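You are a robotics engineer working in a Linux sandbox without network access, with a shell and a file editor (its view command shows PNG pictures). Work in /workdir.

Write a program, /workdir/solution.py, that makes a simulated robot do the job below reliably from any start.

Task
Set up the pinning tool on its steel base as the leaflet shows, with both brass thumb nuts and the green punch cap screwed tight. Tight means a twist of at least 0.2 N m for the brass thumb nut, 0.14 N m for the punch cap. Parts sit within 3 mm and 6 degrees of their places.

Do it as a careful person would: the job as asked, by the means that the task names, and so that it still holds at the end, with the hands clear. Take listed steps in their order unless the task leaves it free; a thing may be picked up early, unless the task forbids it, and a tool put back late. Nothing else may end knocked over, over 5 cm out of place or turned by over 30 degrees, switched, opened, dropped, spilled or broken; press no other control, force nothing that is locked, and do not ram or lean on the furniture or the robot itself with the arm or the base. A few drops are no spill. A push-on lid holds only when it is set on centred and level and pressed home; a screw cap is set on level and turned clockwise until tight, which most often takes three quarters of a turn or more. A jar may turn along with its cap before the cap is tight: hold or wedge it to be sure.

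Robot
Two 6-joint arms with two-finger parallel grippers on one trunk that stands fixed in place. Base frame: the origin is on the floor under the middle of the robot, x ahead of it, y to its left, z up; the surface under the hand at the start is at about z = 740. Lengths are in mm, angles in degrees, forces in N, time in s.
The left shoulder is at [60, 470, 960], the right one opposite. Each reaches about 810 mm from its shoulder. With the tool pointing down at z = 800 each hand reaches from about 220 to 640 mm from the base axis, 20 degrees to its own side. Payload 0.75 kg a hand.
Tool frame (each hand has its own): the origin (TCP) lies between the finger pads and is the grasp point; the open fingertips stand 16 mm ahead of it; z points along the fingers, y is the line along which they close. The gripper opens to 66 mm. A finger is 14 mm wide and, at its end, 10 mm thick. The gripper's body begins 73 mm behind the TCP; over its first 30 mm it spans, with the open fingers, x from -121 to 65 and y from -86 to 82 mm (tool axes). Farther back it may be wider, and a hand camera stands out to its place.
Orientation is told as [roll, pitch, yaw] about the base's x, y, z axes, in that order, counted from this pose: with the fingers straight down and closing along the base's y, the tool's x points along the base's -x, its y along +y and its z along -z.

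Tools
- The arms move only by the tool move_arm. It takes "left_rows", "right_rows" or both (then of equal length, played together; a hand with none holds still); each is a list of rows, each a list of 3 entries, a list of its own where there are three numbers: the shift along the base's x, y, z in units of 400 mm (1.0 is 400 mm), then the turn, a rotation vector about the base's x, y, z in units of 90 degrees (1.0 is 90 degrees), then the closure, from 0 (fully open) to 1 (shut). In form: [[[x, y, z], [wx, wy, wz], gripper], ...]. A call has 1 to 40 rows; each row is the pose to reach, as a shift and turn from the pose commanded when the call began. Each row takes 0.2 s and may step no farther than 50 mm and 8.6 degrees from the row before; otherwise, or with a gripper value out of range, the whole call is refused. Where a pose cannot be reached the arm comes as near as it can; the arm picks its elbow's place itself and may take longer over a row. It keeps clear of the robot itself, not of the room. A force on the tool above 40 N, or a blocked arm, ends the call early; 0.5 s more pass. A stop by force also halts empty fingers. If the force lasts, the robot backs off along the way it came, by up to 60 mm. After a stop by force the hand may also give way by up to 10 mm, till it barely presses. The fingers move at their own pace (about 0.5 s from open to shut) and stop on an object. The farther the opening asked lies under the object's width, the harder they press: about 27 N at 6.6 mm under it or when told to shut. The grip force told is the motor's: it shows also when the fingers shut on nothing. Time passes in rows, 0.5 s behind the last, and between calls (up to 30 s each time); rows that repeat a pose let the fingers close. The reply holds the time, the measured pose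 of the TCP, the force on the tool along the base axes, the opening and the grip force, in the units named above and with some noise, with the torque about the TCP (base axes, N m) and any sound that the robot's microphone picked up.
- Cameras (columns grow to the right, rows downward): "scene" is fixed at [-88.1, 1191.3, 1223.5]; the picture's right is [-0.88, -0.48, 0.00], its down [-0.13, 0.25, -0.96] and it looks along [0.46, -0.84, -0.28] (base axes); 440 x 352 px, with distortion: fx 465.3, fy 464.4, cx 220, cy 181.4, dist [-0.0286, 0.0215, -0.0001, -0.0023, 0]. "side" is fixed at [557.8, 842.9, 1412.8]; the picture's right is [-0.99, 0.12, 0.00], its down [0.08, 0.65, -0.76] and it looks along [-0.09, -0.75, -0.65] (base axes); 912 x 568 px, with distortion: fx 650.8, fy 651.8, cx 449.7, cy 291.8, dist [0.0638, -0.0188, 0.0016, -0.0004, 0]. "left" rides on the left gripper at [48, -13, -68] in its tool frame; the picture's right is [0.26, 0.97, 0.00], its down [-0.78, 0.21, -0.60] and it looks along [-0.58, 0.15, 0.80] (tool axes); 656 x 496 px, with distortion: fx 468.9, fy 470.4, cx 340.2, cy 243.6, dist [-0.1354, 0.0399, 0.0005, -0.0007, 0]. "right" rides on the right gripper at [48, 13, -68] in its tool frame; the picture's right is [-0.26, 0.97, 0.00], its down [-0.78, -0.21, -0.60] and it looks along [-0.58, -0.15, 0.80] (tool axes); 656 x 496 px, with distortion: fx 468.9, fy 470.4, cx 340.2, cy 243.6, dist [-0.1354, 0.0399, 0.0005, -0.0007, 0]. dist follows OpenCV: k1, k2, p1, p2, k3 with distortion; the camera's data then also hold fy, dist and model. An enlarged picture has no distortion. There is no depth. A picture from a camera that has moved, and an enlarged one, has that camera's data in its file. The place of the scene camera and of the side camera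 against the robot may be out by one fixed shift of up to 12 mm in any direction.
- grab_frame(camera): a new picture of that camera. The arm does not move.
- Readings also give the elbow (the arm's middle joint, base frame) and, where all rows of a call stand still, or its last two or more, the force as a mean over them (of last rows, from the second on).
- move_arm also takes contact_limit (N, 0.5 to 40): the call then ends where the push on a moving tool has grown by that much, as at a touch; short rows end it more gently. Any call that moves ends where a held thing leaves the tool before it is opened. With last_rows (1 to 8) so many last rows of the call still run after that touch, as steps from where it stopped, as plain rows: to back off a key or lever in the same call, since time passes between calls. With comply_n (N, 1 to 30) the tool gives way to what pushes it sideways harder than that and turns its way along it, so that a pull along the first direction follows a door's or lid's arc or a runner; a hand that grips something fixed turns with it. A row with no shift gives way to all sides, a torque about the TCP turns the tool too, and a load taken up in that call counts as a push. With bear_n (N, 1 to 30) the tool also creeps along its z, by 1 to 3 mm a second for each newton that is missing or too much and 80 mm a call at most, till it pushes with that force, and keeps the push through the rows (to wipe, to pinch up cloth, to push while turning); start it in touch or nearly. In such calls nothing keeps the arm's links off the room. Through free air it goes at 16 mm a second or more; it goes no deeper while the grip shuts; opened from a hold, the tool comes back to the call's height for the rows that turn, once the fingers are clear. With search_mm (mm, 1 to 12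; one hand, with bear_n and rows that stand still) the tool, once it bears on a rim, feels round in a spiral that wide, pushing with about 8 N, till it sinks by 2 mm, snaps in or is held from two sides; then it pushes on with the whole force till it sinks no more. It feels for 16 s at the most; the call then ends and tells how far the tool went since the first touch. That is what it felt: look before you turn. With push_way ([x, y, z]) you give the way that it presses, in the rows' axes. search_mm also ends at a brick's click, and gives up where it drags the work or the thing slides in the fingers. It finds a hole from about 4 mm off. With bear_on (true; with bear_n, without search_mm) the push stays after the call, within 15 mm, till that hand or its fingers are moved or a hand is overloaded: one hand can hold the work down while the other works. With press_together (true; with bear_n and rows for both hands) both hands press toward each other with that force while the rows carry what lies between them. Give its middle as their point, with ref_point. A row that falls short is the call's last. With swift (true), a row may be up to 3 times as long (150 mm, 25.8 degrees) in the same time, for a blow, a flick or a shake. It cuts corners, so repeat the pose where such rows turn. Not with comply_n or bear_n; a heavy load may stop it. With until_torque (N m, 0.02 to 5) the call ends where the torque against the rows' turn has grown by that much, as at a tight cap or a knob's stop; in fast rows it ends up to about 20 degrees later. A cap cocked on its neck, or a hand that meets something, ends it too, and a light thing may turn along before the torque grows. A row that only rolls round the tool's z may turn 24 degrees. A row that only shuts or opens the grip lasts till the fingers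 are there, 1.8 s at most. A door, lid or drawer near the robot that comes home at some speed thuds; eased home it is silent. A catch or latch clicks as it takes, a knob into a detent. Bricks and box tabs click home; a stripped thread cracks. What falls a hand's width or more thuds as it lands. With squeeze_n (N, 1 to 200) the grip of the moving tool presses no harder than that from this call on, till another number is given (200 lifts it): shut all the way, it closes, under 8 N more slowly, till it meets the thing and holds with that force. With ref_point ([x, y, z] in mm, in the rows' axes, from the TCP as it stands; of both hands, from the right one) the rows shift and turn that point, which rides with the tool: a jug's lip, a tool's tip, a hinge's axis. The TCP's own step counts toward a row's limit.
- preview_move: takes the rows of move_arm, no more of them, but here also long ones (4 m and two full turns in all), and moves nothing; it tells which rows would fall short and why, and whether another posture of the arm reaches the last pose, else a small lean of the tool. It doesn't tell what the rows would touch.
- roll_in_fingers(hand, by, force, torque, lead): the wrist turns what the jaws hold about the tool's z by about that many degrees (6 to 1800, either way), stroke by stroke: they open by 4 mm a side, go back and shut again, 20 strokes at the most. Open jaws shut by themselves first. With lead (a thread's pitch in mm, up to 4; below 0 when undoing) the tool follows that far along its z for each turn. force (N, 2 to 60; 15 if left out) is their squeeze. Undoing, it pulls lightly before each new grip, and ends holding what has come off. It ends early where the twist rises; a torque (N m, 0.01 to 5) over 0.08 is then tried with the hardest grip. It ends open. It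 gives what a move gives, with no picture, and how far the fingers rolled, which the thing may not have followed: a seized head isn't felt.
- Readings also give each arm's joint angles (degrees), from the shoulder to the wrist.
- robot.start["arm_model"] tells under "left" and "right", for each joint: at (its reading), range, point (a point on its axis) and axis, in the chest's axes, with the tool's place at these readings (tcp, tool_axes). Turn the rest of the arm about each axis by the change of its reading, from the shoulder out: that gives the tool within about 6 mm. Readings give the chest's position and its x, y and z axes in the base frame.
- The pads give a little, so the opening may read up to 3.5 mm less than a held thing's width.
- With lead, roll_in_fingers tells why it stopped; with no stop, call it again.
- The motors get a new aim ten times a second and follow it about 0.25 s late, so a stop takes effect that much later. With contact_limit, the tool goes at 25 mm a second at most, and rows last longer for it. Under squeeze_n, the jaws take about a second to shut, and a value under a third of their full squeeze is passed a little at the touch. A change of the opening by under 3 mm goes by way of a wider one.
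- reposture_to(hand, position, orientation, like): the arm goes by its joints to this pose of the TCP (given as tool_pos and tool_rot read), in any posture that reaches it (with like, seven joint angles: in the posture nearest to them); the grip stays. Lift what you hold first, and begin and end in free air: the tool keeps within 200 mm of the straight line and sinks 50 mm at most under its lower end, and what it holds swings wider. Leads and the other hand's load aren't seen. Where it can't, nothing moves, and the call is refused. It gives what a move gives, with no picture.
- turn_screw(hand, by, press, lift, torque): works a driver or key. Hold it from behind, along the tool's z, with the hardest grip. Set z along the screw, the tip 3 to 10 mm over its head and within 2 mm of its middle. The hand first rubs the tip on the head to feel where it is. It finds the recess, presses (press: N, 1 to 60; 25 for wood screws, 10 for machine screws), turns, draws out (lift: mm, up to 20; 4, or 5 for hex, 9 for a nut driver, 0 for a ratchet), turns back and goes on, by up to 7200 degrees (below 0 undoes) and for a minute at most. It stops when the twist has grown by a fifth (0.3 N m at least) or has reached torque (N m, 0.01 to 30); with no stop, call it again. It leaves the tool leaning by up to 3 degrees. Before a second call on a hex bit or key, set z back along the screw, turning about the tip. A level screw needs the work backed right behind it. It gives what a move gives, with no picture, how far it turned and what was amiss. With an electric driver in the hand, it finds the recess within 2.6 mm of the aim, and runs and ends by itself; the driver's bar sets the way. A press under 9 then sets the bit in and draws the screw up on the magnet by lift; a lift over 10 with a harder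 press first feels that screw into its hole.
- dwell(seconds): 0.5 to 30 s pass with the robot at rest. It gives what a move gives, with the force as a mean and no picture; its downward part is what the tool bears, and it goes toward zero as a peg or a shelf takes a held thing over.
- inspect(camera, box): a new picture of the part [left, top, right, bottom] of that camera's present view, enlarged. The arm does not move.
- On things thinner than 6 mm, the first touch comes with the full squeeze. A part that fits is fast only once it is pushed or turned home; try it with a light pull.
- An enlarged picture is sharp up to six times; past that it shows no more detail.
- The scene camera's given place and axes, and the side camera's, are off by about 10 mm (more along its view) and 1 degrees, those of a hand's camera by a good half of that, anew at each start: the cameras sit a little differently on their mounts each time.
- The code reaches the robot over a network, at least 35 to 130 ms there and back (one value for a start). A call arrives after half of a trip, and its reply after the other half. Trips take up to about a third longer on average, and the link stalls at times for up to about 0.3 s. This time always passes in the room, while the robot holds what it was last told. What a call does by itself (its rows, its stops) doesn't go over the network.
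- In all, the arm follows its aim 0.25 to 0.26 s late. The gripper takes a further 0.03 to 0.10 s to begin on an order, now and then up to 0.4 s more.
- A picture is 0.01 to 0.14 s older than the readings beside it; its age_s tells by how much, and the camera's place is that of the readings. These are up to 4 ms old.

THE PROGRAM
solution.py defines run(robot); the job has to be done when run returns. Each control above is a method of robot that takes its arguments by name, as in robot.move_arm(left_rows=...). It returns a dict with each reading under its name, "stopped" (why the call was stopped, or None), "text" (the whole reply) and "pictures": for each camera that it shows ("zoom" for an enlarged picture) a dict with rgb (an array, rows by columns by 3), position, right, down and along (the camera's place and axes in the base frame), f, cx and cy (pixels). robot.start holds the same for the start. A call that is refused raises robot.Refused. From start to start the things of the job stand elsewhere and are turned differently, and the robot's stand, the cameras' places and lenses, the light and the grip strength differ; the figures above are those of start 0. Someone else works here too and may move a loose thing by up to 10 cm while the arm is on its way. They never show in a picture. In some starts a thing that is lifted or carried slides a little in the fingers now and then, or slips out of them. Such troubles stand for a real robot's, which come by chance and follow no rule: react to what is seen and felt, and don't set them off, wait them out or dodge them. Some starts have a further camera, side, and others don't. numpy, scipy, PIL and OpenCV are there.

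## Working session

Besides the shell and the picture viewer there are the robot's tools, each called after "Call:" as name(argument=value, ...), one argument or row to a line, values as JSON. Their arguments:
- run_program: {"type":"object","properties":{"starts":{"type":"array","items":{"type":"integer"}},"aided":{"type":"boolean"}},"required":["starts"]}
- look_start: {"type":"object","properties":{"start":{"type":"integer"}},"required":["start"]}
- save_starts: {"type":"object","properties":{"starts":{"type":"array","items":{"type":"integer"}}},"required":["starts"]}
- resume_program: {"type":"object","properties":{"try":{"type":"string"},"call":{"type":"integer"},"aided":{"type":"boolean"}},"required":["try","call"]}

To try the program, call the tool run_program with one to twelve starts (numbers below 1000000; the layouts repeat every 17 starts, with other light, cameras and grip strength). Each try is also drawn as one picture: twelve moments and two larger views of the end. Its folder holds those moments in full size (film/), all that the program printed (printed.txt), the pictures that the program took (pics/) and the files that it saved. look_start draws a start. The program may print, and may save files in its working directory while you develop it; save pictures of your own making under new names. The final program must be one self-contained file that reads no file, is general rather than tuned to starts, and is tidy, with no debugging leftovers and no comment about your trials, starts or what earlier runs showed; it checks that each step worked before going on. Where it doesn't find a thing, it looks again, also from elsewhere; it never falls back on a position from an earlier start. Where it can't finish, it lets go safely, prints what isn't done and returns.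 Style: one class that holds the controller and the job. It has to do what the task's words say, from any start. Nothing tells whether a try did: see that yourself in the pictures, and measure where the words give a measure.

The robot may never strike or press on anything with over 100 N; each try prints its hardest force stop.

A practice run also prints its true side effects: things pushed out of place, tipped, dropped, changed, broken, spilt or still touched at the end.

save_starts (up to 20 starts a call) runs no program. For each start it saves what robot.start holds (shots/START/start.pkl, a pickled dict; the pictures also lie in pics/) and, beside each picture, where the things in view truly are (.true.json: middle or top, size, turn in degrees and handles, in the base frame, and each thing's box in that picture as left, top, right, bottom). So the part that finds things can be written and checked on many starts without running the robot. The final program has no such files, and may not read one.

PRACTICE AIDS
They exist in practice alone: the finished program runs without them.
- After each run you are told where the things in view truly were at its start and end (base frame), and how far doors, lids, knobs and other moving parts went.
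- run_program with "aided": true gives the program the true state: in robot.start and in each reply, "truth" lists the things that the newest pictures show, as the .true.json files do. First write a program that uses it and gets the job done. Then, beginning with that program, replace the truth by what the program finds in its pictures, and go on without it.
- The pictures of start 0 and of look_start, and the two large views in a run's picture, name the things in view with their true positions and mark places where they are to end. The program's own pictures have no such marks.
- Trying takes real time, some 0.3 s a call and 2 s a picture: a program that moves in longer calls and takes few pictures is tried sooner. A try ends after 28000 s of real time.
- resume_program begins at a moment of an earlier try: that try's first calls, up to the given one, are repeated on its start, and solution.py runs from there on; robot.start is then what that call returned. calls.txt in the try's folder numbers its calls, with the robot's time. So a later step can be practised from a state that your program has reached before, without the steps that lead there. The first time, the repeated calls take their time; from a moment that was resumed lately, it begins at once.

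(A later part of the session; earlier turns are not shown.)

```bash
cd /workdir; cat src/e_find.py
```

```text
    # ------------------------------------------------------------ finding things

    def explained(self, view, pixels, things):
        """Which of the pixels lie on the outlines of these things."""
        mask = np.zeros(view.size[::-1], np.uint8)
        for thing in things:
            line = trace(view, thing.form, self.expect(view, thing)[0], self.cover(view, [thing]))
            half = line.normals[:, ::-1] * [-0.5, 0.5] * line.lengths[:, None]
            cv2.polylines(mask, list(np.stack([line.pixels - half, line.pixels + half], 1).astype(np.int32)), 0, 1, 6)
        return mask[pixels[:, 1].astype(int), pixels[:, 0].astype(int)] > 0

    def loose_edges(self, views, apart=(), around=None, ground="mat"):
        """By colour, the edges that no known thing explains, as rays and directions over the table.

        They are taken from near the mat or from the islands in it, or else from the whole of a circle
        (middle, radius), large things included.
        """
        rows, large = [], [thing for thing in self.known() if around and thing.kind in LANDMARKS and not thing.holder]
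        for view in views:
            pixels, neighbours = edge_pixels(view)
            near = {name: cv2.blur(mask.astype(np.float32), (41, 41) if name == "mat" else (7, 7))[
                pixels[:, 1].astype(int), pixels[:, 0].astype(int)] > 0.15 for name, mask in view.colours.items()}
            camera, ray = self.camera(view)[0], rays(view, pixels)
            way = ray @ camera[:3, :3].T
            depth = (self.table - camera[2, 3]) / np.minimum(way[:, 2], -0.05)
            foot, slope = camera[:2, 3] + way[:, :2] * depth[:, None], way[:, :2] / way[:, 2:]
            normal = np.cross(ray, rays(view, neighbours)) @ camera[:3, :3].T
            keep = near[ground]
            if around:
                height = np.clip(((around[0][:2] - foot) * slope).sum(1) / norm(slope) ** 2, 0, 85)[:, None]
                keep = (norm(foot + slope * height - around[0][:2]) < around[1]) & ~self.explained(view, pixels, large)
            keep &= (depth < 520) & (np.abs(foot - [520, 80]) < [380, 640]).all(1)
            keep[keep] = ~self.cover(view, [*apart, *large], 2.0)((ray * depth[:, None])[keep])
            rows.append(np.c_[foot, slope, np.arctan2(normal[:, 1], normal[:, 0]), depth,
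                              normal[:, 2] / norm(normal[:, :2]), np.transpose(list(near.values()))][keep])
        rows, edges = np.vstack(rows), {}
        for column, name in enumerate(views[0].colours):
            own = rows[rows[:, 7 + column] > 0]
            # Where edges crowd, as in clutter, each counts less, and most of them are left out.
            cells, crowd = tuple(((own[:, :2] - [140, -560]) / 5).astype(int).T), np.zeros((153, 257))
            np.add.at(crowd, cells, np.sqrt(own[:, 5]))
            weight = np.sqrt(own[:, 5]) / (cv2.GaussianBlur(crowd, (0, 0), 4)[cells] + 20)
            marks = np.arange(0.5, weight.sum() - 1, max(weight.sum() / 6000, 0.1))
            chosen = own[np.searchsorted(np.cumsum(weight), marks)]
            edges[name] = Record(foot=chosen[:, :2], slope=chosen[:, 2:4], angle=chosen[:, 4], steep=chosen[:, 6])
        return edges

    @staticmethod
    def colour_share(view, kind, result):
        pixels = result.line.pixels
        inner = np.vstack([pixels + (pixels.mean(0) - pixels) * depth for depth in (0.1, 0.25)]).round().astype(int)
        return view.colours[KINDS[kind][1]][inner[:, 1], inner[:, 0]].mean() / MIRRORING.get(kind, 1)

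    def judge(self, thing, T, views, tilted=False):
        """Tries a pose for a thing in several views; gives the support for it and the refined pose."""
        own, turn = adjoint(inv(T) @ pose(middle_of(thing.form, T))), min(8, 250 / thing.form.radius)
        covariance = own @ (spread(3, 3, turn, turn) if tilted else spread(3, 0.1, 0.1, turn)) @ own.T
        scores, weights, colours, first = [], [], [], None
        for view in sorted(views, key=lambda view: norm(self.camera(view)[0][:3, 3] - T[:3, 3])):
            camera, rates = self.camera(view)
            C = inv(camera) @ T
            rates = adjoint(inv(C)) @ rates
            noise = rates @ self.covariance @ rates.T
            result = self.sight(view, thing, C, covariance + noise)
            if result is None or (not scores and result.share < 0.4):
                continue
            first = first or result
            scores.append(result.score)
            weights.append(result.share * np.sqrt(result.length))
            colours.append(self.colour_share(view, thing.kind, result))
            if result.score > 0.45:
                step = covariance @ inv(np.eye(6) + result.information @ (covariance + noise))
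                T, covariance = T @ twist(step @ result.pull), covariance - step @ result.information @ covariance
            if len(scores) == 6 or (len(scores) == 2 and max(scores) < 0.4):
                break
        if not scores:
            return Record(thing=thing, pose=T, score=0, views=0, colour=0, share=0)
        return Record(thing=thing, pose=T, tilted=tilted, score=np.average(scores, weights=weights), views=len(scores),
                      colour=np.average(colours, weights=weights), share=first.share, seen=first.pose)

    def candidates(self, thing, views, edges, count):
        """Judged poses for a thing that rests on the table as it was laid out."""
        peaks = vote(thing.form, RESTS[thing.kind][0], edges[KINDS[thing.kind][1]], count)
        return [self.judge(thing, raised(T, self.table), views) for _, T in peaks]

    def fallen_candidates(self, thing, views, voters, around):
        """Judged poses for a thing within a circle, any way up and on top of anything."""
        edges, finds = self.loose_edges(voters, around=around)[KINDS[thing.kind][1]], []
        for rest in RESTS[thing.kind] + PROPPED.get(thing.kind, []):
            peaks = [Record(tally=tally, height=height, pose=raised(T, self.table)) for height in range(0, 81, 10)
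                     for tally, T in vote(thing.form, raised(rest, height), edges, 3)]
            peaks = [peak for peak in peaks if self.gap_below(thing, peak.pose) < 9]
            for peak in sorted(peaks, key=lambda peak: -peak.tally)[:5]:
                ways = (True,) if peak.height else (True, False)
                finds += [self.judge(thing, peak.pose, views, tilted) for tilted in ways]
        return [found for found in finds if self.plausible(found)]

    def plausible(self, found):
        """Whether a find has the right colour, rests on something and is not a thing known already."""
        form, middle = found.thing.form, middle_of(found.thing.form, found.pose)
        lowest = apply(found.pose, form.edges[:, :3])[:, 2].min()
        sunk = np.inf if (form.round or found.thing.kind == "base") and found.pose[2, 2] > 0.95 else 4
        alike = [other for other in self.known() if 0.6 < other.form.radius / form.radius < 1.6]
        return (found.score > 0.42 and found.colour > 0.25 and lowest > self.table - 3.5
                and -sunk < self.gap_below(found.thing, found.pose) < 6
                and all(norm(middle_of(other.form, self.place_of(other)) - middle) > 7 for other in alike))

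    def borrowed(self, found, views):
        """The share of a find's outline that runs along the outlines of known things."""
        lines = [trace(view, found.thing.form, inv(self.camera(view)[0]) @ found.pose, self.cover(view))
                 for view in views]
        shared = [self.explained(view, line.pixels, self.known()) for view, line in zip(views, lines)]
        return np.average(np.concatenate(shared), weights=np.concatenate([line.lengths for line in lines]))

    def gap_below(self, thing, T):
        """How far a thing at this pose is from touching the table or another thing."""
        return self.clearance(T[None], part_balls(thing.form) * [1, 1, 1, 0], [thing])[0]

    def shown_in(self, view, places, height):
        """Which of the places, at this height over the table, a view shows; and where, and their pixels."""
        seen = apply(inv(self.camera(view)[0]), np.c_[places, np.full(len(places), self.table + height)])
        pixels = project(view, seen)
        shown = np.flatnonzero(in_picture(view, pixels) & (seen[:, 2] > 20) & (norm(seen) < 650))
        return shown, seen[shown], pixels[shown].round().astype(int)

    def mat_seen(self, views, places):
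        """For places on the table: whether a view shows bare mat there, and whether any shows them at all."""
        bare, shown = np.zeros((2, len(places)), bool)
        for view in views:
            (which, seen, pixels), mount = self.shown_in(view, places, 0), self.arms[view.hand].mount
            clear = ~behind_fingers(view.width, mount[:3, 3], apply(mount, seen))
            mat = cv2.blur(view.colours["mat"].astype(np.float32), (5, 5)) > 0.9
            bare[which] |= clear & mat[pixels[:, 1], pixels[:, 0]]
            shown[which] |= clear
        return bare, shown

    def map_clutter(self, views):
        """Notes where the table shows strong edges of no known thing: what lies there is to be left alone."""
        marked, shown = np.zeros((2, GROUND[0].size))
        for view in views:
            which, seen, pixels = self.shown_in(view, GROUND.reshape(2, -1).T, 5)
            clear = (norm(seen) < 450) & ~self.cover(view, margin=8)(seen)
            edges = cv2.dilate(np.uint8(view.field[..., 0] + view.field[..., 2] > 0.012), np.ones((7, 7)))
            marked[which] += clear * edges[pixels[:, 1], pixels[:, 0]]
            shown[which] += clear
        self.clutter = cv2.GaussianBlur((marked / (shown + 0.5)).reshape(GROUND[0].shape), (0, 0), 1)

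    def clutter_at(self, places):
        cells = np.clip(np.round((places - GROUND[:, 0, 0]) / 4).astype(int), 0, np.array(GROUND[0].shape) - 1)
        return self.clutter[cells[..., 0], cells[..., 1]]

    def remember(self, views):
        """Keeps of these views what tells where the mat is bare."""
        self.views += [varied(view, field=None, colours={"mat": view.colours["mat"]}) for view in views]

    def find_leaflet(self, views):
        """The standing leaflet covers an oblong of the mat that is bare in front and at both sides."""
        cells, offsets = GROUND.reshape(2, -1).T, np.mgrid[-65:66, -65:66] * 4
        bare, shown = self.mat_seen(views, cells)
        evidence = (1.5 * bare - 0.5 * shown).astype(np.float32).reshape(GROUND[0].shape)
        best = (0.7, None)
        for yaw in np.arange(-20, 20.1, 1):
            depth, aside = np.tensordot(rot(-yaw * DEG * Z)[:2, :2], offsets, 1)
            inside = (depth > 0) & (depth < 100) & (np.abs(aside) < 210)
            around = (depth > -24) & (depth < 100) & (np.abs(aside) < 234) & ~inside
            kernel = around / around.sum() - 2 * inside / inside.sum()
            match = cv2.filter2D(evidence, -1, kernel.astype(np.float32), borderType=cv2.BORDER_CONSTANT)
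            if match.max() > best[0]:
                best = (match.max(), pose([*cells[match.argmax()], self.table]) @ spin(Z, yaw - 90))
        if best[1] is not None:
            self.set_down(self.of("leaflet")[0], best[1] @ spin(X, 54), spread(1, 1, 0.1, 0.1))

    def find_landmark(self, views):
        """Starts off an arm's calibration with one large thing, found in a single view."""
        best = Record(merit=0)
        for view in views:
            edges = self.loose_edges([view], self.things)
            for kind in LANDMARKS:
                for found in self.candidates(self.of(kind)[0], [view], edges, 2):
                    found.view, found.merit = view, found.score * found.share**0.5 * (found.colour > 0.4)
                    best = max(best, found, key=lambda entry: entry.merit)
            if best.merit > 0.72:
                break
        if best.merit < 0.5:
            return 0
        if best.thing.pose is None:
            self.set_down(best.thing, best.pose, spread(40, 0.1, 0.1, 8))
        expected, rates = self.expect(best.view, best.thing)
        information = inv(spread(1.5, 3, 1, 1))
        self.correct(rates, Record(information=information, pull=information @ untwist(inv(expected) @ best.seen)))
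        for view in sorted(views, key=lambda view: norm(view.q - best.view.q)):
            self.absorb(view)
        return best.merit

    def missing(self, kinds):
        return [thing for thing in self.things if thing.pose is None and thing.kind in kinds]

    def find_things(self, views, voters, kinds, ground):
        """Looks for the missing things of these kinds; the best supported find claims its place first."""
        wanted = {thing.kind: thing for thing in self.missing(kinds)}
        if not wanted:
            return
        edges = self.loose_edges(voters, ground=ground)
        finds = [found for kind, thing in wanted.items()
                 for found in self.candidates(thing, views, edges, 3 if kind in LANDMARKS else 6)]
        for found in sorted(finds, key=lambda found: -found.score):
            missing = self.missing([found.thing.kind])
            middle = middle_of(found.thing.form, found.pose)[None]
            free = all(distance(other.form.solids, apply(inv(other.pose), middle))[0] > 9 for other in self.known())
            if missing and free and found.score > 0.42 and found.colour > 0.4:
                self.log('find', found.thing.kind, found.pose[:2, 3], found.score, found.colour, found.views)
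                if found.score > 0.56 and found.views > 1:
                    self.set_down(missing[0], found.pose, spread(2, 0.1, 0.1, min(3, 100 / found.thing.form.radius)))
                else:
                    self.guesses.append(found)
        self.guesses = [found for found in self.guesses if self.missing([found.thing.kind])]

    def interpret(self, views):
        """Finds what is still missing in a set of views, refining the calibration as things turn up."""
        by_hand = [[view for view in views if view.hand == hand] for hand in HANDS]
        for voters in (views, *by_hand, views):
            for kinds, ground in ((LANDMARKS, "mat"), (SMALL_PARTS, "island"), (SMALL_PARTS, "mat")):
                before = len(self.known())
                if voters:
                    self.find_things(views, voters, kinds, ground)
                if len(self.known()) > before:
                    for view in views:
                        self.absorb(view)

    def survey(self):
        """Looks over the table with both hands till every thing is found and both arms are calibrated."""
        views, started = [], set()
        for number, poses in enumerate(SURVEYS):
            for hand in HANDS:
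                own = []
                for entry in poses:
                    self.travel(hand, self.mirrored(hand, entry), OPEN)
                    own.append(self.take_view(hand))
                if number == 0:
                    self.set_fingers(hand, 26)
                    self.calibrate_mount([own[0], self.take_view(hand), own[3], own[4]])
                if hand in started or self.find_landmark(own[::-1]):
                    started.add(hand)
                views += own
            usable = [view for view in views if view.hand in started]
            if usable:
                self.find_leaflet(usable)
                self.interpret(usable)
                self.reset_covariance()
                for view in sorted(usable, key=lambda view: abs(self.camera(view)[0][1, 3])):
                    self.absorb(view)
                self.find_leaflet(usable)
            if len(started) == 2 and not self.missing(KINDS):
                break
        self.remember(views)
        self.map_clutter(views)
        self.log("survey", [thing.name for thing in self.missing(KINDS)], [np.degrees(arm.offset) for arm in self.arms.values()])
        if len(started) < 2 or self.missing(["base", "leaflet"]):
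            raise RuntimeError("the base or the leaflet is not found")

    def stations(self, place, radius):
        """Hand poses from which a ball of this radius is in plain view, the easiest first, each from another side."""
        options, chosen = [], []
        for hand, reach in product(HANDS, radius + np.array([120, 160, 200, 250])):
            eye, target = apply(self.arms[hand].mount, np.array([[0, 0, 0], [0, -0.15 * reach, reach]]))
            yaws, leans = np.reshape(np.meshgrid(range(0, 360, 15), (-12, 0, 15, 28)), (2, -1))
            tools = np.array([pointing_down(place, yaw, lean) for yaw, lean in zip(yaws, leans)]) @ pose(-target)
            sight = np.linspace([*eye, 0], [*(target + (eye - target) * radius / reach), 0], 30)
            costs = self.pose_costs(hand, tools, OPEN, None) + reach / 10 + np.abs(leans) / 8
            costs += 20 * (self.clearance(tools, sight) < 0)
            costs[self.clearance(tools, hand_balls(hand, OPEN)) < 18] = np.inf
            options += [Record(hand=hand, tool=T, yaw=yaw, cost=cost) for T, yaw, cost in zip(tools, yaws, costs)]
        for likeness, option in product((0.6, 0.93), sorted(options, key=lambda option: option.cost)):
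            if np.isfinite(option.cost) and all(np.cos((option.yaw - other.yaw) * DEG) < likeness for other in chosen):
                chosen.append(option)
        return chosen

    def view_from(self, station):
        self.travel(station.hand, station.tool, OPEN)
        view = self.take_view(station.hand)
        self.absorb(view)
        return view

    def confirm(self, thing, T):
        """Looks closely, from two sides or three, at a place where the thing may be, and takes it up if it is there."""
        middle, radius, views = middle_of(thing.form, T), thing.form.radius + 25, []
        stand_in = [Record(form=thing.form, pose=T, holder=None)]
        with self.counting_on(stand_in):
            stations = self.stations(middle, thing.form.radius)[:3]
        for station in stations:
            with self.counting_on(stand_in):
                views.append(self.view_from(station))
            if len(views) < min(2, len(stations)):
                continue
            finds = self.fallen_candidates(thing, views, views, (middle, radius))
            finds += filter(self.plausible, [self.judge(thing, T, views, tilted=True)])
            finds = [found for found in finds if norm(middle_of(thing.form, found.pose) - middle) < radius + 10]
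            self.log("confirm", thing.name, middle, len(views), [(*middle_of(thing.form, f.pose).round(), f.pose[2, 2].round(1), f.tilted, round(f.score, 2), round(f.colour, 2), f.views) for f in sorted(finds, key=lambda f: -f.score)[:3]])
            finds.sort(key=lambda found: 0.06 * found.tilted + 0.12 / found.views - found.score)
            found = next((found for found in finds if self.borrowed(found, views) < 0.4), None)
            if not found:
                break
            if found.score > 0.5 + 0.2 / found.views and (found.views > 1 or station is stations[-1]):
                self.set_down(thing, found.pose, spread(1.5, 1.5, 2, 2) if found.tilted else spread(1.5, 0.1, 0.1, 2))
                return True
        return False

    def search(self, thing):
        """Looks again for a thing: where it was, then all round there, then over the whole table."""
        guesses = [found for found in self.guesses if found.thing.kind == thing.kind]
        if thing.pose is not None:
            guesses, thing.whereabouts = [Record(pose=thing.pose, score=1)], middle_of(thing.form, thing.pose)
        thing.pose, thing.doubted, views, tried = None, False, [], []
        rounds = [(station, (thing.whereabouts, 125)) for station in self.stations(thing.whereabouts, 115)[:4]]
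        wider = [Record(hand=hand, tool=self.mirrored(hand, entry)) for hand in HANDS for entry in sum(SURVEYS, [])]
        wider = [(station, (apply(station.tool, np.array([[-110.0, 0, 220]]))[0], 190)) for station in wider]
        for station, around in rounds + sorted(wider, key=lambda entry: norm(entry[1][0] - thing.whereabouts)):
            for found in sorted(guesses, key=lambda found: -found.score):
                middle = middle_of(thing.form, found.pose)
                if found.score > 0.42 + 0.03 * len(tried) and all(norm(middle - place) > 20 for place in tried):
                    tried.append(middle)
                    if self.confirm(thing, found.pose):
                        return
            views.append(self.view_from(station))
            self.remember(views[-1:])
            if len(views) > 1:
                guesses = self.fallen_candidates(thing, views[-8:], views[-3:], around)
                self.log("guesses", [(*middle_of(thing.form, f.pose).round(), f.pose[2, 2].round(1), round(f.score, 2), f.views) for f in sorted(guesses, key=lambda f: -f.score)[:4]])
```

```bash
cd /workdir; cat src/f_move.py src/g_plan.py
```

```text
    # ------------------------------------------------------------ moving

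    @staticmethod
    def tool_reading(reply, hand):
        roll, pitch, yaw = reply[hand + "_tool_rot"]
        return pose(reply[hand + "_tool_pos"]) @ spin(Z, yaw) @ spin(Y, pitch) @ spin(X, roll) @ DOWN

    @staticmethod
    def mirrored(hand, entry):
        x, y, z, yaw, lean = entry
        side = 1 if hand == "left" else -1
        return pointing_down([x, side * y, z], side * yaw, lean)

    def note(self, reply):
        for hand, arm in self.arms.items():
            arm.q, arm.width = inverse(hand, self.tool_reading(reply, hand)), reply[hand + "_width"]
            arm.angles, arm.force = reply[hand + "_joint angles"], np.array(reply[hand + "_ft_force"])
        return reply

    def holding_command(self, hand, q, force=0):
        """The joint commands at which the arm rests at these readings and bears down with this force."""
        return q + self.arms[hand].bias + (SAG - force) * self.point_rates(hand, q, 0 * Z)[0][2] / STIFFNESS

    def play(self, hand, commands, **options):
        """Sends joint commands as rows, in as many calls as they need; ends at a stop."""
        arm, tools = self.arms[hand], [forward(hand, q) for q in commands]
        done = 0
        while done < len(commands):
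            origin, rows = forward(hand, arm.command), []
            for T in tools[done:done + 40]:
                turn = unrot(T[:3, :3] @ origin[:3, :3].T) / (90 * DEG)
                if norm(turn) > 1.7:
                    break
                rows.append([((T[:3, 3] - origin[:3, 3]) / 400).tolist(), turn.tolist(), float(arm.closure)])
            done += len(rows)
            reply = self.note(self.robot.move_arm(**{hand + "_rows": rows}, **options))
            arm.command = commands[done - 1]
            if "out of reach" in reply["text"]:
                reply["stopped"] = "a pose is out of reach"
            if reply["stopped"]:
                self.log("stopped", reply["stopped"])
                arm.command, arm.aim, arm.synced = self.holding_command(hand, arm.q), arm.q, False
                break
        return reply

    def glide(self, hand, a, b, pace):
        """Joint commands from a to b, easing in and out, with rows of at most pace mm."""
        b = np.clip(b, -JOINT_STOP, JOINT_STOP)
        tools = [forward(hand, q) for q in np.linspace(a, b, 7)]
        steps = np.array([untwist(inv(T) @ U) for T, U in zip(tools, tools[1:])])
        rows = 6 * max(norm(steps[:, :3]).max() / pace, norm(steps[:, 3:]).max() / (7.5 * DEG))
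        count = int(rows) + (3 if rows > 1.5 else 1)
        shares = np.minimum(np.minimum(np.arange(count) + 1, count - np.arange(count)), 2)
        return list(a + np.outer(np.cumsum(shares) / shares.sum(), b - a))

    def drive(self, hand, aims, pace=35, force=0, **options):
        """Moves through joint readings, leading each joint by its sag and by the dead band of its friction."""
        arm = self.arms[hand]
        commands, here = [arm.command], arm.q
        for aim in np.clip(aims, -JOINT_STOP, JOINT_STOP):
            moving = np.abs(aim - here) > 0.01 * DEG
            lead = np.sign(aim - here) * SLACK
            command = np.where(moving, self.holding_command(hand, aim, force) + lead, commands[-1])
            commands += self.glide(hand, commands[-1], command, pace)
            here = aim
        arm.aim, arm.parked = here, False
        reply = self.play(hand, commands[1:], **options)
        if reply["stopped"] and not options:
            raise RuntimeError(f"the {hand} arm was stopped: {reply['stopped']}")
        return reply

    def learn(self, hand, gain=0.3):
        """After a move through free air, takes part of what the joints fell short into the next commands."""
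        arm = self.arms[hand]
        short = norm(forward(hand, arm.aim)[:3, 3] - forward(hand, arm.q)[:3, 3])
        if short > 5 and norm(arm.force * [1, 1, arm.force[2] > 0]) > 12:
            self.bear(hand, 0)
            raise RuntimeError(f"the {hand} hand has met something")
        arm.bias = np.clip(arm.bias + gain * (arm.aim - arm.q), -3 * DEG, 3 * DEG)

    def bear(self, hand, force):
        """Stays where the tool is and bears down with this force."""
        arm = self.arms[hand]
        return self.play(hand, self.glide(hand, arm.command, self.holding_command(hand, arm.q, force), 6))

    def set_fingers(self, hand, opening, rows=3):
        """Opens or shuts the fingers, with the arm leaning neither way."""
        arm = self.arms[hand]
        arm.closure = np.clip(1 - opening / OPEN, 0, 1)
        command = np.r_[self.holding_command(hand, arm.q)[:3], arm.command[3:]]
        self.play(hand, self.glide(hand, arm.command, command, 20) + [command] * (rows - 1))
        return arm.width

    def slide(self, hand, T, pace=15):
        """Moves the tool on a straight line to a pose nearby."""
        start = self.tool(hand)
        shift, turn = T[:3, 3] - start[:3, 3], unrot(start[:3, :3].T @ T[:3, :3])
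        count = int(norm(shift) / 25) + 1
        self.drive(hand, [self.joints_for(hand, pose(shift * k / count) @ start @ pose(turn=turn * k / count))
                          for k in range(1, count + 1)], pace)

    def steer(self, hand, T, tolerance, point=(0, 0, 0), tries=4):
        """Brings a point of the tool to where it is at the pose T; wrist joints that are nearly right stay still."""
        arm, point = self.arms[hand], np.array([point], float)
        for attempt in range(tries + 1):
            aim = self.joints_for(hand, T)
            still = np.abs(aim - arm.q) < np.radians([0, 0, 0, 1, 1, 0.6])
            error = norm(apply(T, point) - apply(self.tool(hand), point))[0]
            if attempt == tries or (error < tolerance and still[3:].all()):
                break
            aim[3:] = np.where(still[3:], arm.q[3:], aim[3:])
            for _ in range(2):
                rates, now = self.point_rates(hand, aim, point)
                aim[:3] += np.linalg.solve(rates[:, :3], apply(T, point)[0] - now)
            self.drive(hand, [aim], 12)
            self.learn(hand)
        self.log("steer", attempt, error)
        return error

    def point_rates(self, hand, q, point):
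        """How a point of the tool moves with each joint, and where it is."""
        arm = self.arms[hand]
        tool, points, axes = chain(hand, q + arm.offset + arm.wander)
        place = apply(tool, np.reshape(point, (1, 3)))[0]
        return np.cross(axes, place - points).T, place

    def align(self, hand, T, point, tolerance=0.7, tries=4):
        """Trims the sideways place of a point of the tool with the waist and the wrist's pitch alone."""
        arm, goal = self.arms[hand], apply(T, np.array([point], float))[0]
        for attempt in range(tries + 1):
            rates, now = self.point_rates(hand, arm.q, point)
            error = (goal - now)[:2]
            self.log("  align", attempt, error, now[2] - goal[2])
            if attempt == tries or norm(error) < tolerance + 0.1 * attempt:
                break
            rates = rates[:2, [0, 4]]
            change = np.linalg.lstsq(rates, error, rcond=None)[0]
            aim = arm.q.copy()
            aim[[0, 4]] += np.clip(change, -2 * DEG, 2 * DEG) * (np.abs(change) * norm(rates.T) > 0.6 * tolerance)
            self.drive(hand, [aim], 12)
            self.learn(hand, 0.4)
        return norm(error)

    # ------------------------------------------------------------ keeping clear

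    @contextmanager
    def counting_on(self, obstacles):
        """For a while, keeps clear also of things that may be there or are yet to come."""
        self.planned = obstacles
        try:
            yield
        finally:
            self.planned = []

    def clearance(self, tools, balls, apart=(), on_table=0):
        """For a stack of tool poses, the least gap to the table and to the things; some balls may go near the table."""
        points = apply(tools, balls[:, :3])
        gaps = (points[..., 2] - self.table - balls[:, 3])[:, on_table:].min(1)
        low, high = points.min(1) - 70, points.max(1) + 70
        for thing in [*self.known(), *self.planned, BODY]:
            middle = middle_of(thing.form, thing.pose)
            near = norm(middle - np.clip(middle, low, high)) < thing.form.radius
            if near.any() and not thing.holder and all(thing is not other for other in apart):
                local = apply(inv(thing.pose), points[near])
                gaps[near] = np.minimum(gaps[near], (distance(thing.form.solids, local) - balls[:, 3]).min(1))
        return gaps

    def route_margin(self, hand, corners, balls):
        """How much more room than needed a path through these joint readings has; less is needed near its ends."""
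        path = np.vstack([np.linspace(a, b, int(np.abs(b - a).max() / (2.5 * DEG)) + 3)
                          for a, b in zip(corners, corners[1:])])
        tools = np.array([self.tool(hand, q) for q in path])
        gaps = self.clearance(tools, balls)
        needed = np.full(len(path), 20.0)
        for end in (0, -1):
            needed = np.minimum(needed, gaps[end] - 2 + 0.25 * norm(tools[:, :3, 3] - tools[end, :3, 3]))
        return ((gaps - needed) * np.where(gaps > 5, 0.4, 1)).min()

    def travel(self, hand, T, opening=None):
        """Takes the tool to a pose by the lowest of a few routes that is clear."""
        arm = self.arms[hand]
        for other in HANDS:
            if other != hand:
                self.park(other)
        if not arm.synced:
            with suppress(self.robot.Refused):
                self.reposture(hand, arm.command)
        if opening is not None:
            arm.closure = 1 - opening / OPEN
        balls = hand_balls(hand, max(arm.width, opening or 0))
        if arm.held:
            part = part_balls(arm.held.form)
            balls = np.vstack([balls, np.c_[apply(arm.held.pose, part[:, :3]), part[:, 3]]])
        ends, best = (self.tool(hand), T), (-np.inf, None)
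        for lift, tuck in product((0, 25, 50, 80, 120, 170), (0, 40, 100)):
            height, corners = max(end[2, 3] for end in ends) + lift, [arm.q]
            for end in ends if lift + tuck else ():
                inward = (SHOULDER[hand] - end[:3, 3]) * [1, 1, 0]
                q = self.joints_for(hand, pose(inward / norm(inward) * tuck + (height - end[2, 3]) * Z) @ end)
                corners.append(np.clip(q, JOINT_LOW - 4 * DEG, JOINT_HIGH + 4 * DEG))
            corners.append(self.joints_for(hand, T))
            best = max(best, (self.route_margin(hand, corners, balls), corners), key=lambda entry: entry[0])
            if best[0] >= 0:
                break
        self.log("travel", hand, T[:3, 3], lift, tuck, best[0])
        if best[0] < -8:
            raise RuntimeError(f"no clear way for the {hand} hand")
        self.drive(hand, best[1][1:], 28 if arm.held else 40)
        self.learn(hand)

    def park(self, hand):
        arm = self.arms[hand]
        if not arm.parked:
            others = [other for other in self.arms.values() if other is not arm]
            was, others[0].parked = others[0].parked, True
            self.travel(hand, self.mirrored(hand, PARK))
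            arm.parked, others[0].parked = True, was

    def reposture(self, hand, command):
        """Gives the arm its pose outright, so that its command is known again after a stop."""
        arm, T = self.arms[hand], forward(hand, command)
        R = (T @ DOWN)[:3, :3]
        angles = np.degrees([np.arctan2(R[2, 1], R[2, 2]), -np.arcsin(R[2, 0]), np.arctan2(R[1, 0], R[0, 0])])
        self.note(self.robot.reposture_to(hand=hand, position=T[:3, 3].tolist(), orientation=angles.tolist(),
                                          like=list(arm.angles)))
        arm.command, arm.synced = command, True

    def start_arms(self):
        for hand, arm in self.arms.items():
            self.reposture(hand, inverse(hand, self.mirrored(hand, PARK)))
            arm.parked = True

    # ------------------------------------------------------------ choosing grips

    def pose_costs(self, hand, tools, opening, thing, standoff=False, leeway=0):
        """How ill each of an array of working poses suits an arm; infinite where it cannot be taken."""
        q, balls = self.joints_for(hand, tools), hand_balls(hand, opening)
        costs = np.full(tools.shape[:-2], np.inf)
        fits = within_limits(q) & within_limits(self.joints_for(hand, raised(tools, 30)), 3 * DEG)
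        if standoff:
            fits &= within_limits(self.joints_for(hand, tools @ pose(-STANDOFF * Z)), 2 * DEG)
        if fits.any():
            q, gaps = np.degrees(q[fits]), self.clearance(tools[fits], balls, [thing], on_table=12) + leeway
            if standoff:
                gaps = np.minimum(gaps, self.clearance(tools[fits] @ pose(-STANDOFF * Z), balls, [thing]) - 2)
            tips = apply(tools[fits], balls[:16, :3])
            clutter = (self.clutter_at(tips[..., :2]) * (tips[..., 2] < self.table + 22)).max(1)
            costs[fits] = ((np.maximum(58 - q[:, 2], 0) / 11) ** 2 + (np.maximum(q[:, 1] - 62, 0) / 4) ** 2
                           + (q[:, 3] / 30) ** 2 + (q[:, 5] / 120) ** 4 + 60 * np.maximum(clutter - 0.15, 0)
                           + np.where(gaps > 0.5, 12 * np.exp(-gaps / 4), np.inf))
        for T in self.arms[hand].mishaps:
            aside, turned = norm((tools - T)[..., :2, 3]), norm(norm((tools - T)[..., :3, :3]))
            costs += 4 * np.exp(-(aside / 40) ** 2 - (turned / 0.6) ** 2)
        return costs

    def grip_poses(self, kind, T, point, axis, dip):
        """The tool poses that hold a part lying at T, in rows that differ only by its symmetry; and each row's lean."""
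        place, leaning = apply(T, np.array([point], float))[0], []
        if axis is None and abs(T[2, 2]) > 0.97:
            ways = np.array([[rot(yaw * DEG * Z) @ Y for yaw in range(0, 360, 6)]])
        else:
            way = np.cross(Z, T[:3, 2]) / norm(T[:2, 2]) if axis is None else T[:3, :3] @ axis
            ways = np.array([[way], [-way]])[:2 if abs(way[2]) < 0.6 else 0]
        ways = ways if SHAPES[kind].round else ways.reshape(-1, 1, 3)[::1 if len(ways) > 1 else 3]
        level = np.cross(ways, Z) / norm(ways[..., :2])[..., None]
        frames = np.tile(pose(place), (*ways.shape[:2], 1, 1))
        frames[..., :3, :3] = np.stack([level, ways, np.cross(level, ways)], -1)
        dip = min(dip, place[2] - apply(T, SHAPES[kind].edges[:, :3])[:, 2].min() - 1.5)
        for lean in LEANS:
            pads = apply(pointing_down(0 * Z, 0, lean), PAD)
            low = pads[:, 2].min()
            contact = np.average(pads, 0, np.exp(-((pads[:, 2] - low - dip) / 2.5) ** 2))
            leaning.append(pointing_down([-contact[0], 0, -low - dip], 0, lean))
        tools = frames @ np.array(leaning)[:, None, None]
        return tools.reshape(-1, ways.shape[1], 4, 4), np.repeat(LEANS, len(ways))

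    def picks(self, thing, T, cramped=False):
        """The ways to take a part lying at T, the cheapest first; with both ends alike, either may become its top."""
        options, flips = [], [UPRIGHT]
        if thing.kind in REVERSIBLE and T[2, 2] < 0.5:
            flips.append(pose(2 * thing.form.middle) @ spin(Y, 180))
        grips = GRIPS[thing.kind] + SPARE_GRIPS.get(thing.kind, []) * cramped
        for flip, (point, axis, width, dip, penalty) in product(flips, grips):
            tools, leans = self.grip_poses(thing.kind, T @ flip, point, axis, dip)
            opening = min(width + (7 if cramped else 14), OPEN)
            for hand in HANDS:
                costs = self.pose_costs(hand, tools, opening, thing, standoff=True, leeway=3.5 * cramped)
                options += [Record(hand=hand, flip=flip, grip=inv(T @ flip) @ row[own.argmin()], point=np.array(point),
                                   axis=axis, width=width, opening=opening, cost=own.min() + penalty + (lean / 18) ** 2)
                            for row, own, lean in zip(tools, costs, leans) if np.isfinite(own.min())]
        return sorted(options, key=lambda option: option.cost)

    def goal_costs(self, thing, option, goals):
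        """The cost of putting a part, held in this way, at each of the goal poses."""
        return self.pose_costs(option.hand, goals @ option.grip, option.width + RELEASE, thing)

    def plan_carry(self, thing, T, goals, limit=np.inf, memo=None):
        """The cheapest way to take a part from T to one of the goal poses with a single grip."""
        best, memo = Record(total=np.inf), {} if memo is None else memo
        for option in self.picks(thing, T):
            if option.cost < min(best.total, limit):
                key = (option.hand, *option.grip[2 if thing.form.round else slice(3)].round(2).ravel())
                if key not in memo:
                    memo[key] = self.goal_costs(thing, option, goals).min()
                option.total, option.stage = option.cost + memo[key], None
                best = min(best, option, key=lambda entry: entry.total)
        return best

    def free_spots(self, thing):
        """Places on the bare mat where a part can be set down, those nearest to both arms first."""
        grid = np.mgrid[260:640:20, -300:500:20].reshape(2, -1).T
        reach = max(thing.form.radius, 40)
        ring = np.array([radius * rot(angle * DEG * Z)[:2, 0]
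                         for radius in (reach / 2, reach) for angle in range(0, 360, 15)])
        bare = self.mat_seen(self.views, (grid[:, None] + ring).reshape(-1, 2))[0].reshape(len(grid), -1)
        spots = np.array([pose([*place, self.table]) for place in grid])
        room = self.clearance(spots, np.array([[0, 0, 10, reach], [0, 0, 100, 0]]), [thing], on_table=1)
        free = (bare.mean(1) > 0.9) & (room > 4) & (self.clutter_at(grid[:, None] + 0.8 * ring).max(1) < 0.35)
        chosen = []
        for spot in sorted(spots[free], key=lambda T: max(norm(T[:3, 3] - shoulder) for shoulder in SHOULDER.values())):
            if all(norm(spot[:3, 3] - other[:3, 3]) > 55 for other in chosen):
                chosen.append(spot)
        return chosen

    def free_places(self, thing, rests):
        """Poses in which a part can be set down on the bare mat."""
        lies = [spin(Z, yaw) @ rest for rest in rests
                for yaw in range(0, 360, 360 if thing.form.round and rest[2, 2] > 0.9 else 30)]
        return np.reshape([spot @ lie for spot in self.free_spots(thing) for lie in lies], (-1, 4, 4))

    def plan_relay(self, thing, options, goals, limit=np.inf):
        """The cheapest first carry to a spot on the mat from which the goal is reached with a second grip."""
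        first, *others = RESTS[thing.kind][:2]
        places = self.free_places(thing, [first] + [rest for rest in others if rest[2, 2] > thing.pose[2, 2] - 0.5])
        best, options = Record(total=limit), options[:10] + options[10::len(options) // 20 + 1]
        if not len(places) or not options:
            return Record(total=np.inf)
        stages = places[:, None] @ SYMMETRIES[thing.kind]
        costs = np.array([option.cost + self.goal_costs(thing, option, stages) for option in options])
        firsts, memo = costs.min((0, 2)), {}
        for number, index in enumerate(np.argsort(firsts)):
            if firsts[index] < best.total and (number < 40 or best.total == limit):
                total = firsts[index]
                total += self.plan_carry(thing, places[index], goals, best.total - total, memo).total
                if total < best.total:
                    which, turn = np.unravel_index(costs[:, index].argmin(), costs[:, index].shape)
                    best = varied(options[which], total=total, stage=stages[index, turn])
        return best if best.total < limit else Record(total=np.inf)

    def plan_shift(self, thing, options):
        """The cheapest carry that takes a part, much as it lies, to an easier spot on the mat."""
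        best = Record(total=np.inf)
        for option in options[:10] + options[10::len(options) // 20 + 1]:
            upward = (self.place_of(thing) @ option.flip @ SYMMETRIES[thing.kind])[:, 2, :3]
            rest = max(RESTS[thing.kind], key=lambda rest: (upward @ rest[2, :3]).max())
            stages = (self.free_places(thing, [rest])[:144, None] @ SYMMETRIES[thing.kind]).reshape(-1, 4, 4)
            costs = option.cost + self.goal_costs(thing, option, stages) + np.linspace(0, 5, len(stages))
            if len(stages) and costs.min() < best.total:
                best = varied(option, total=costs.min(), stage=stages[costs.argmin()])
        return best

    def plan(self, thing, goals):
        """The next carry on a part's way to its goal: with one grip, or by way of the mat where that is easier."""
        best, options = self.plan_carry(thing, thing.pose, goals), self.picks(thing, thing.pose)
        if best.total > 15:
            best = min(best, self.plan_relay(thing, options, goals, best.total - 7), key=lambda entry: entry.total)
        if not np.isfinite(best.total):
            homes = self.free_places(thing, RESTS[thing.kind][:1])[::3]
            best = self.plan_relay(thing, options, (homes[:, None] @ SYMMETRIES[thing.kind]).reshape(-1, 4, 4))
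        if not np.isfinite(best.total):
            best = self.plan_shift(thing, options or self.picks(thing, thing.pose, cramped=True))
        return best

    def plan_clearing(self, thing):
        """A loose part that is in the way of taking this one, and the carry that takes it off."""
        for other in sorted(self.known(), key=lambda other: norm(other.pose[:3, 3] - thing.pose[:3, 3]))[1:6]:
            if other.kind in GRIPS and not other.placed:
                T, other.pose = other.pose, None
                freed, other.pose = self.picks(thing, thing.pose, cramped=True), T
                option = self.plan_shift(other, self.picks(other, T) if freed else [])
                if np.isfinite(option.total):
                    return other, option
        thing.doubted = True
        raise RuntimeError(f"the {thing.name} is out of reach")

    def plan_early_move(self, thing):
        """A carry to the mat for a part that the half-built tool would wall in, or None."""
        now, frames, coming = self.picks(thing, thing.pose), {"base": self.of("base")[0].pose}, []
        for step in STEPS:
            frames[step.kind] = frames[step.support] @ pose(step.place)
            if step.kind == thing.kind:
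                break
            coming.append(Record(form=SHAPES[step.kind], pose=frames[step.kind], holder=None))
        with self.counting_on(coming):
            later, plan = self.picks(thing, thing.pose), None
            if now and (not later or later[0].cost > now[0].cost + 7):
                plan = self.plan_relay(thing, now, raised(frames[step.kind], step.release) @ SYMMETRIES[step.kind])
        return plan if plan and np.isfinite(plan.total) else None

    def plan_strokes(self, thing, seat):
        """The hand and the tool's poses, 6 degrees apart, of the best clockwise stroke on a seated nut or cap."""
        screw, best = SCREWS[thing.kind], Record(cost=np.inf)
        tools, leans = self.grip_poses(thing.kind, seat, screw.point, None, screw.dip)
        tools[leans == 0, :, :2, 3] = seat[:2, 3]
        tools, lean_costs = np.tile(tools[:, ::-1], (1, 2, 1, 1)), (leans / 14) ** 2 + 2 * (leans != 0)
        for hand in HANDS:
            costs = self.pose_costs(hand, tools, screw.opening, thing) + lean_costs[:, None]
            for count in (26, 21, 16, 11, 8):
                worst = np.lib.stride_tricks.sliding_window_view(costs, count, 1).max(2) + 200 / count
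                row, first = np.unravel_index(worst.argmin(), worst.shape)
                if worst.min() < best.cost:
                    best = Record(cost=worst.min(), hand=hand, grips=inv(seat) @ tools[row, first:first + count])
        return best
```

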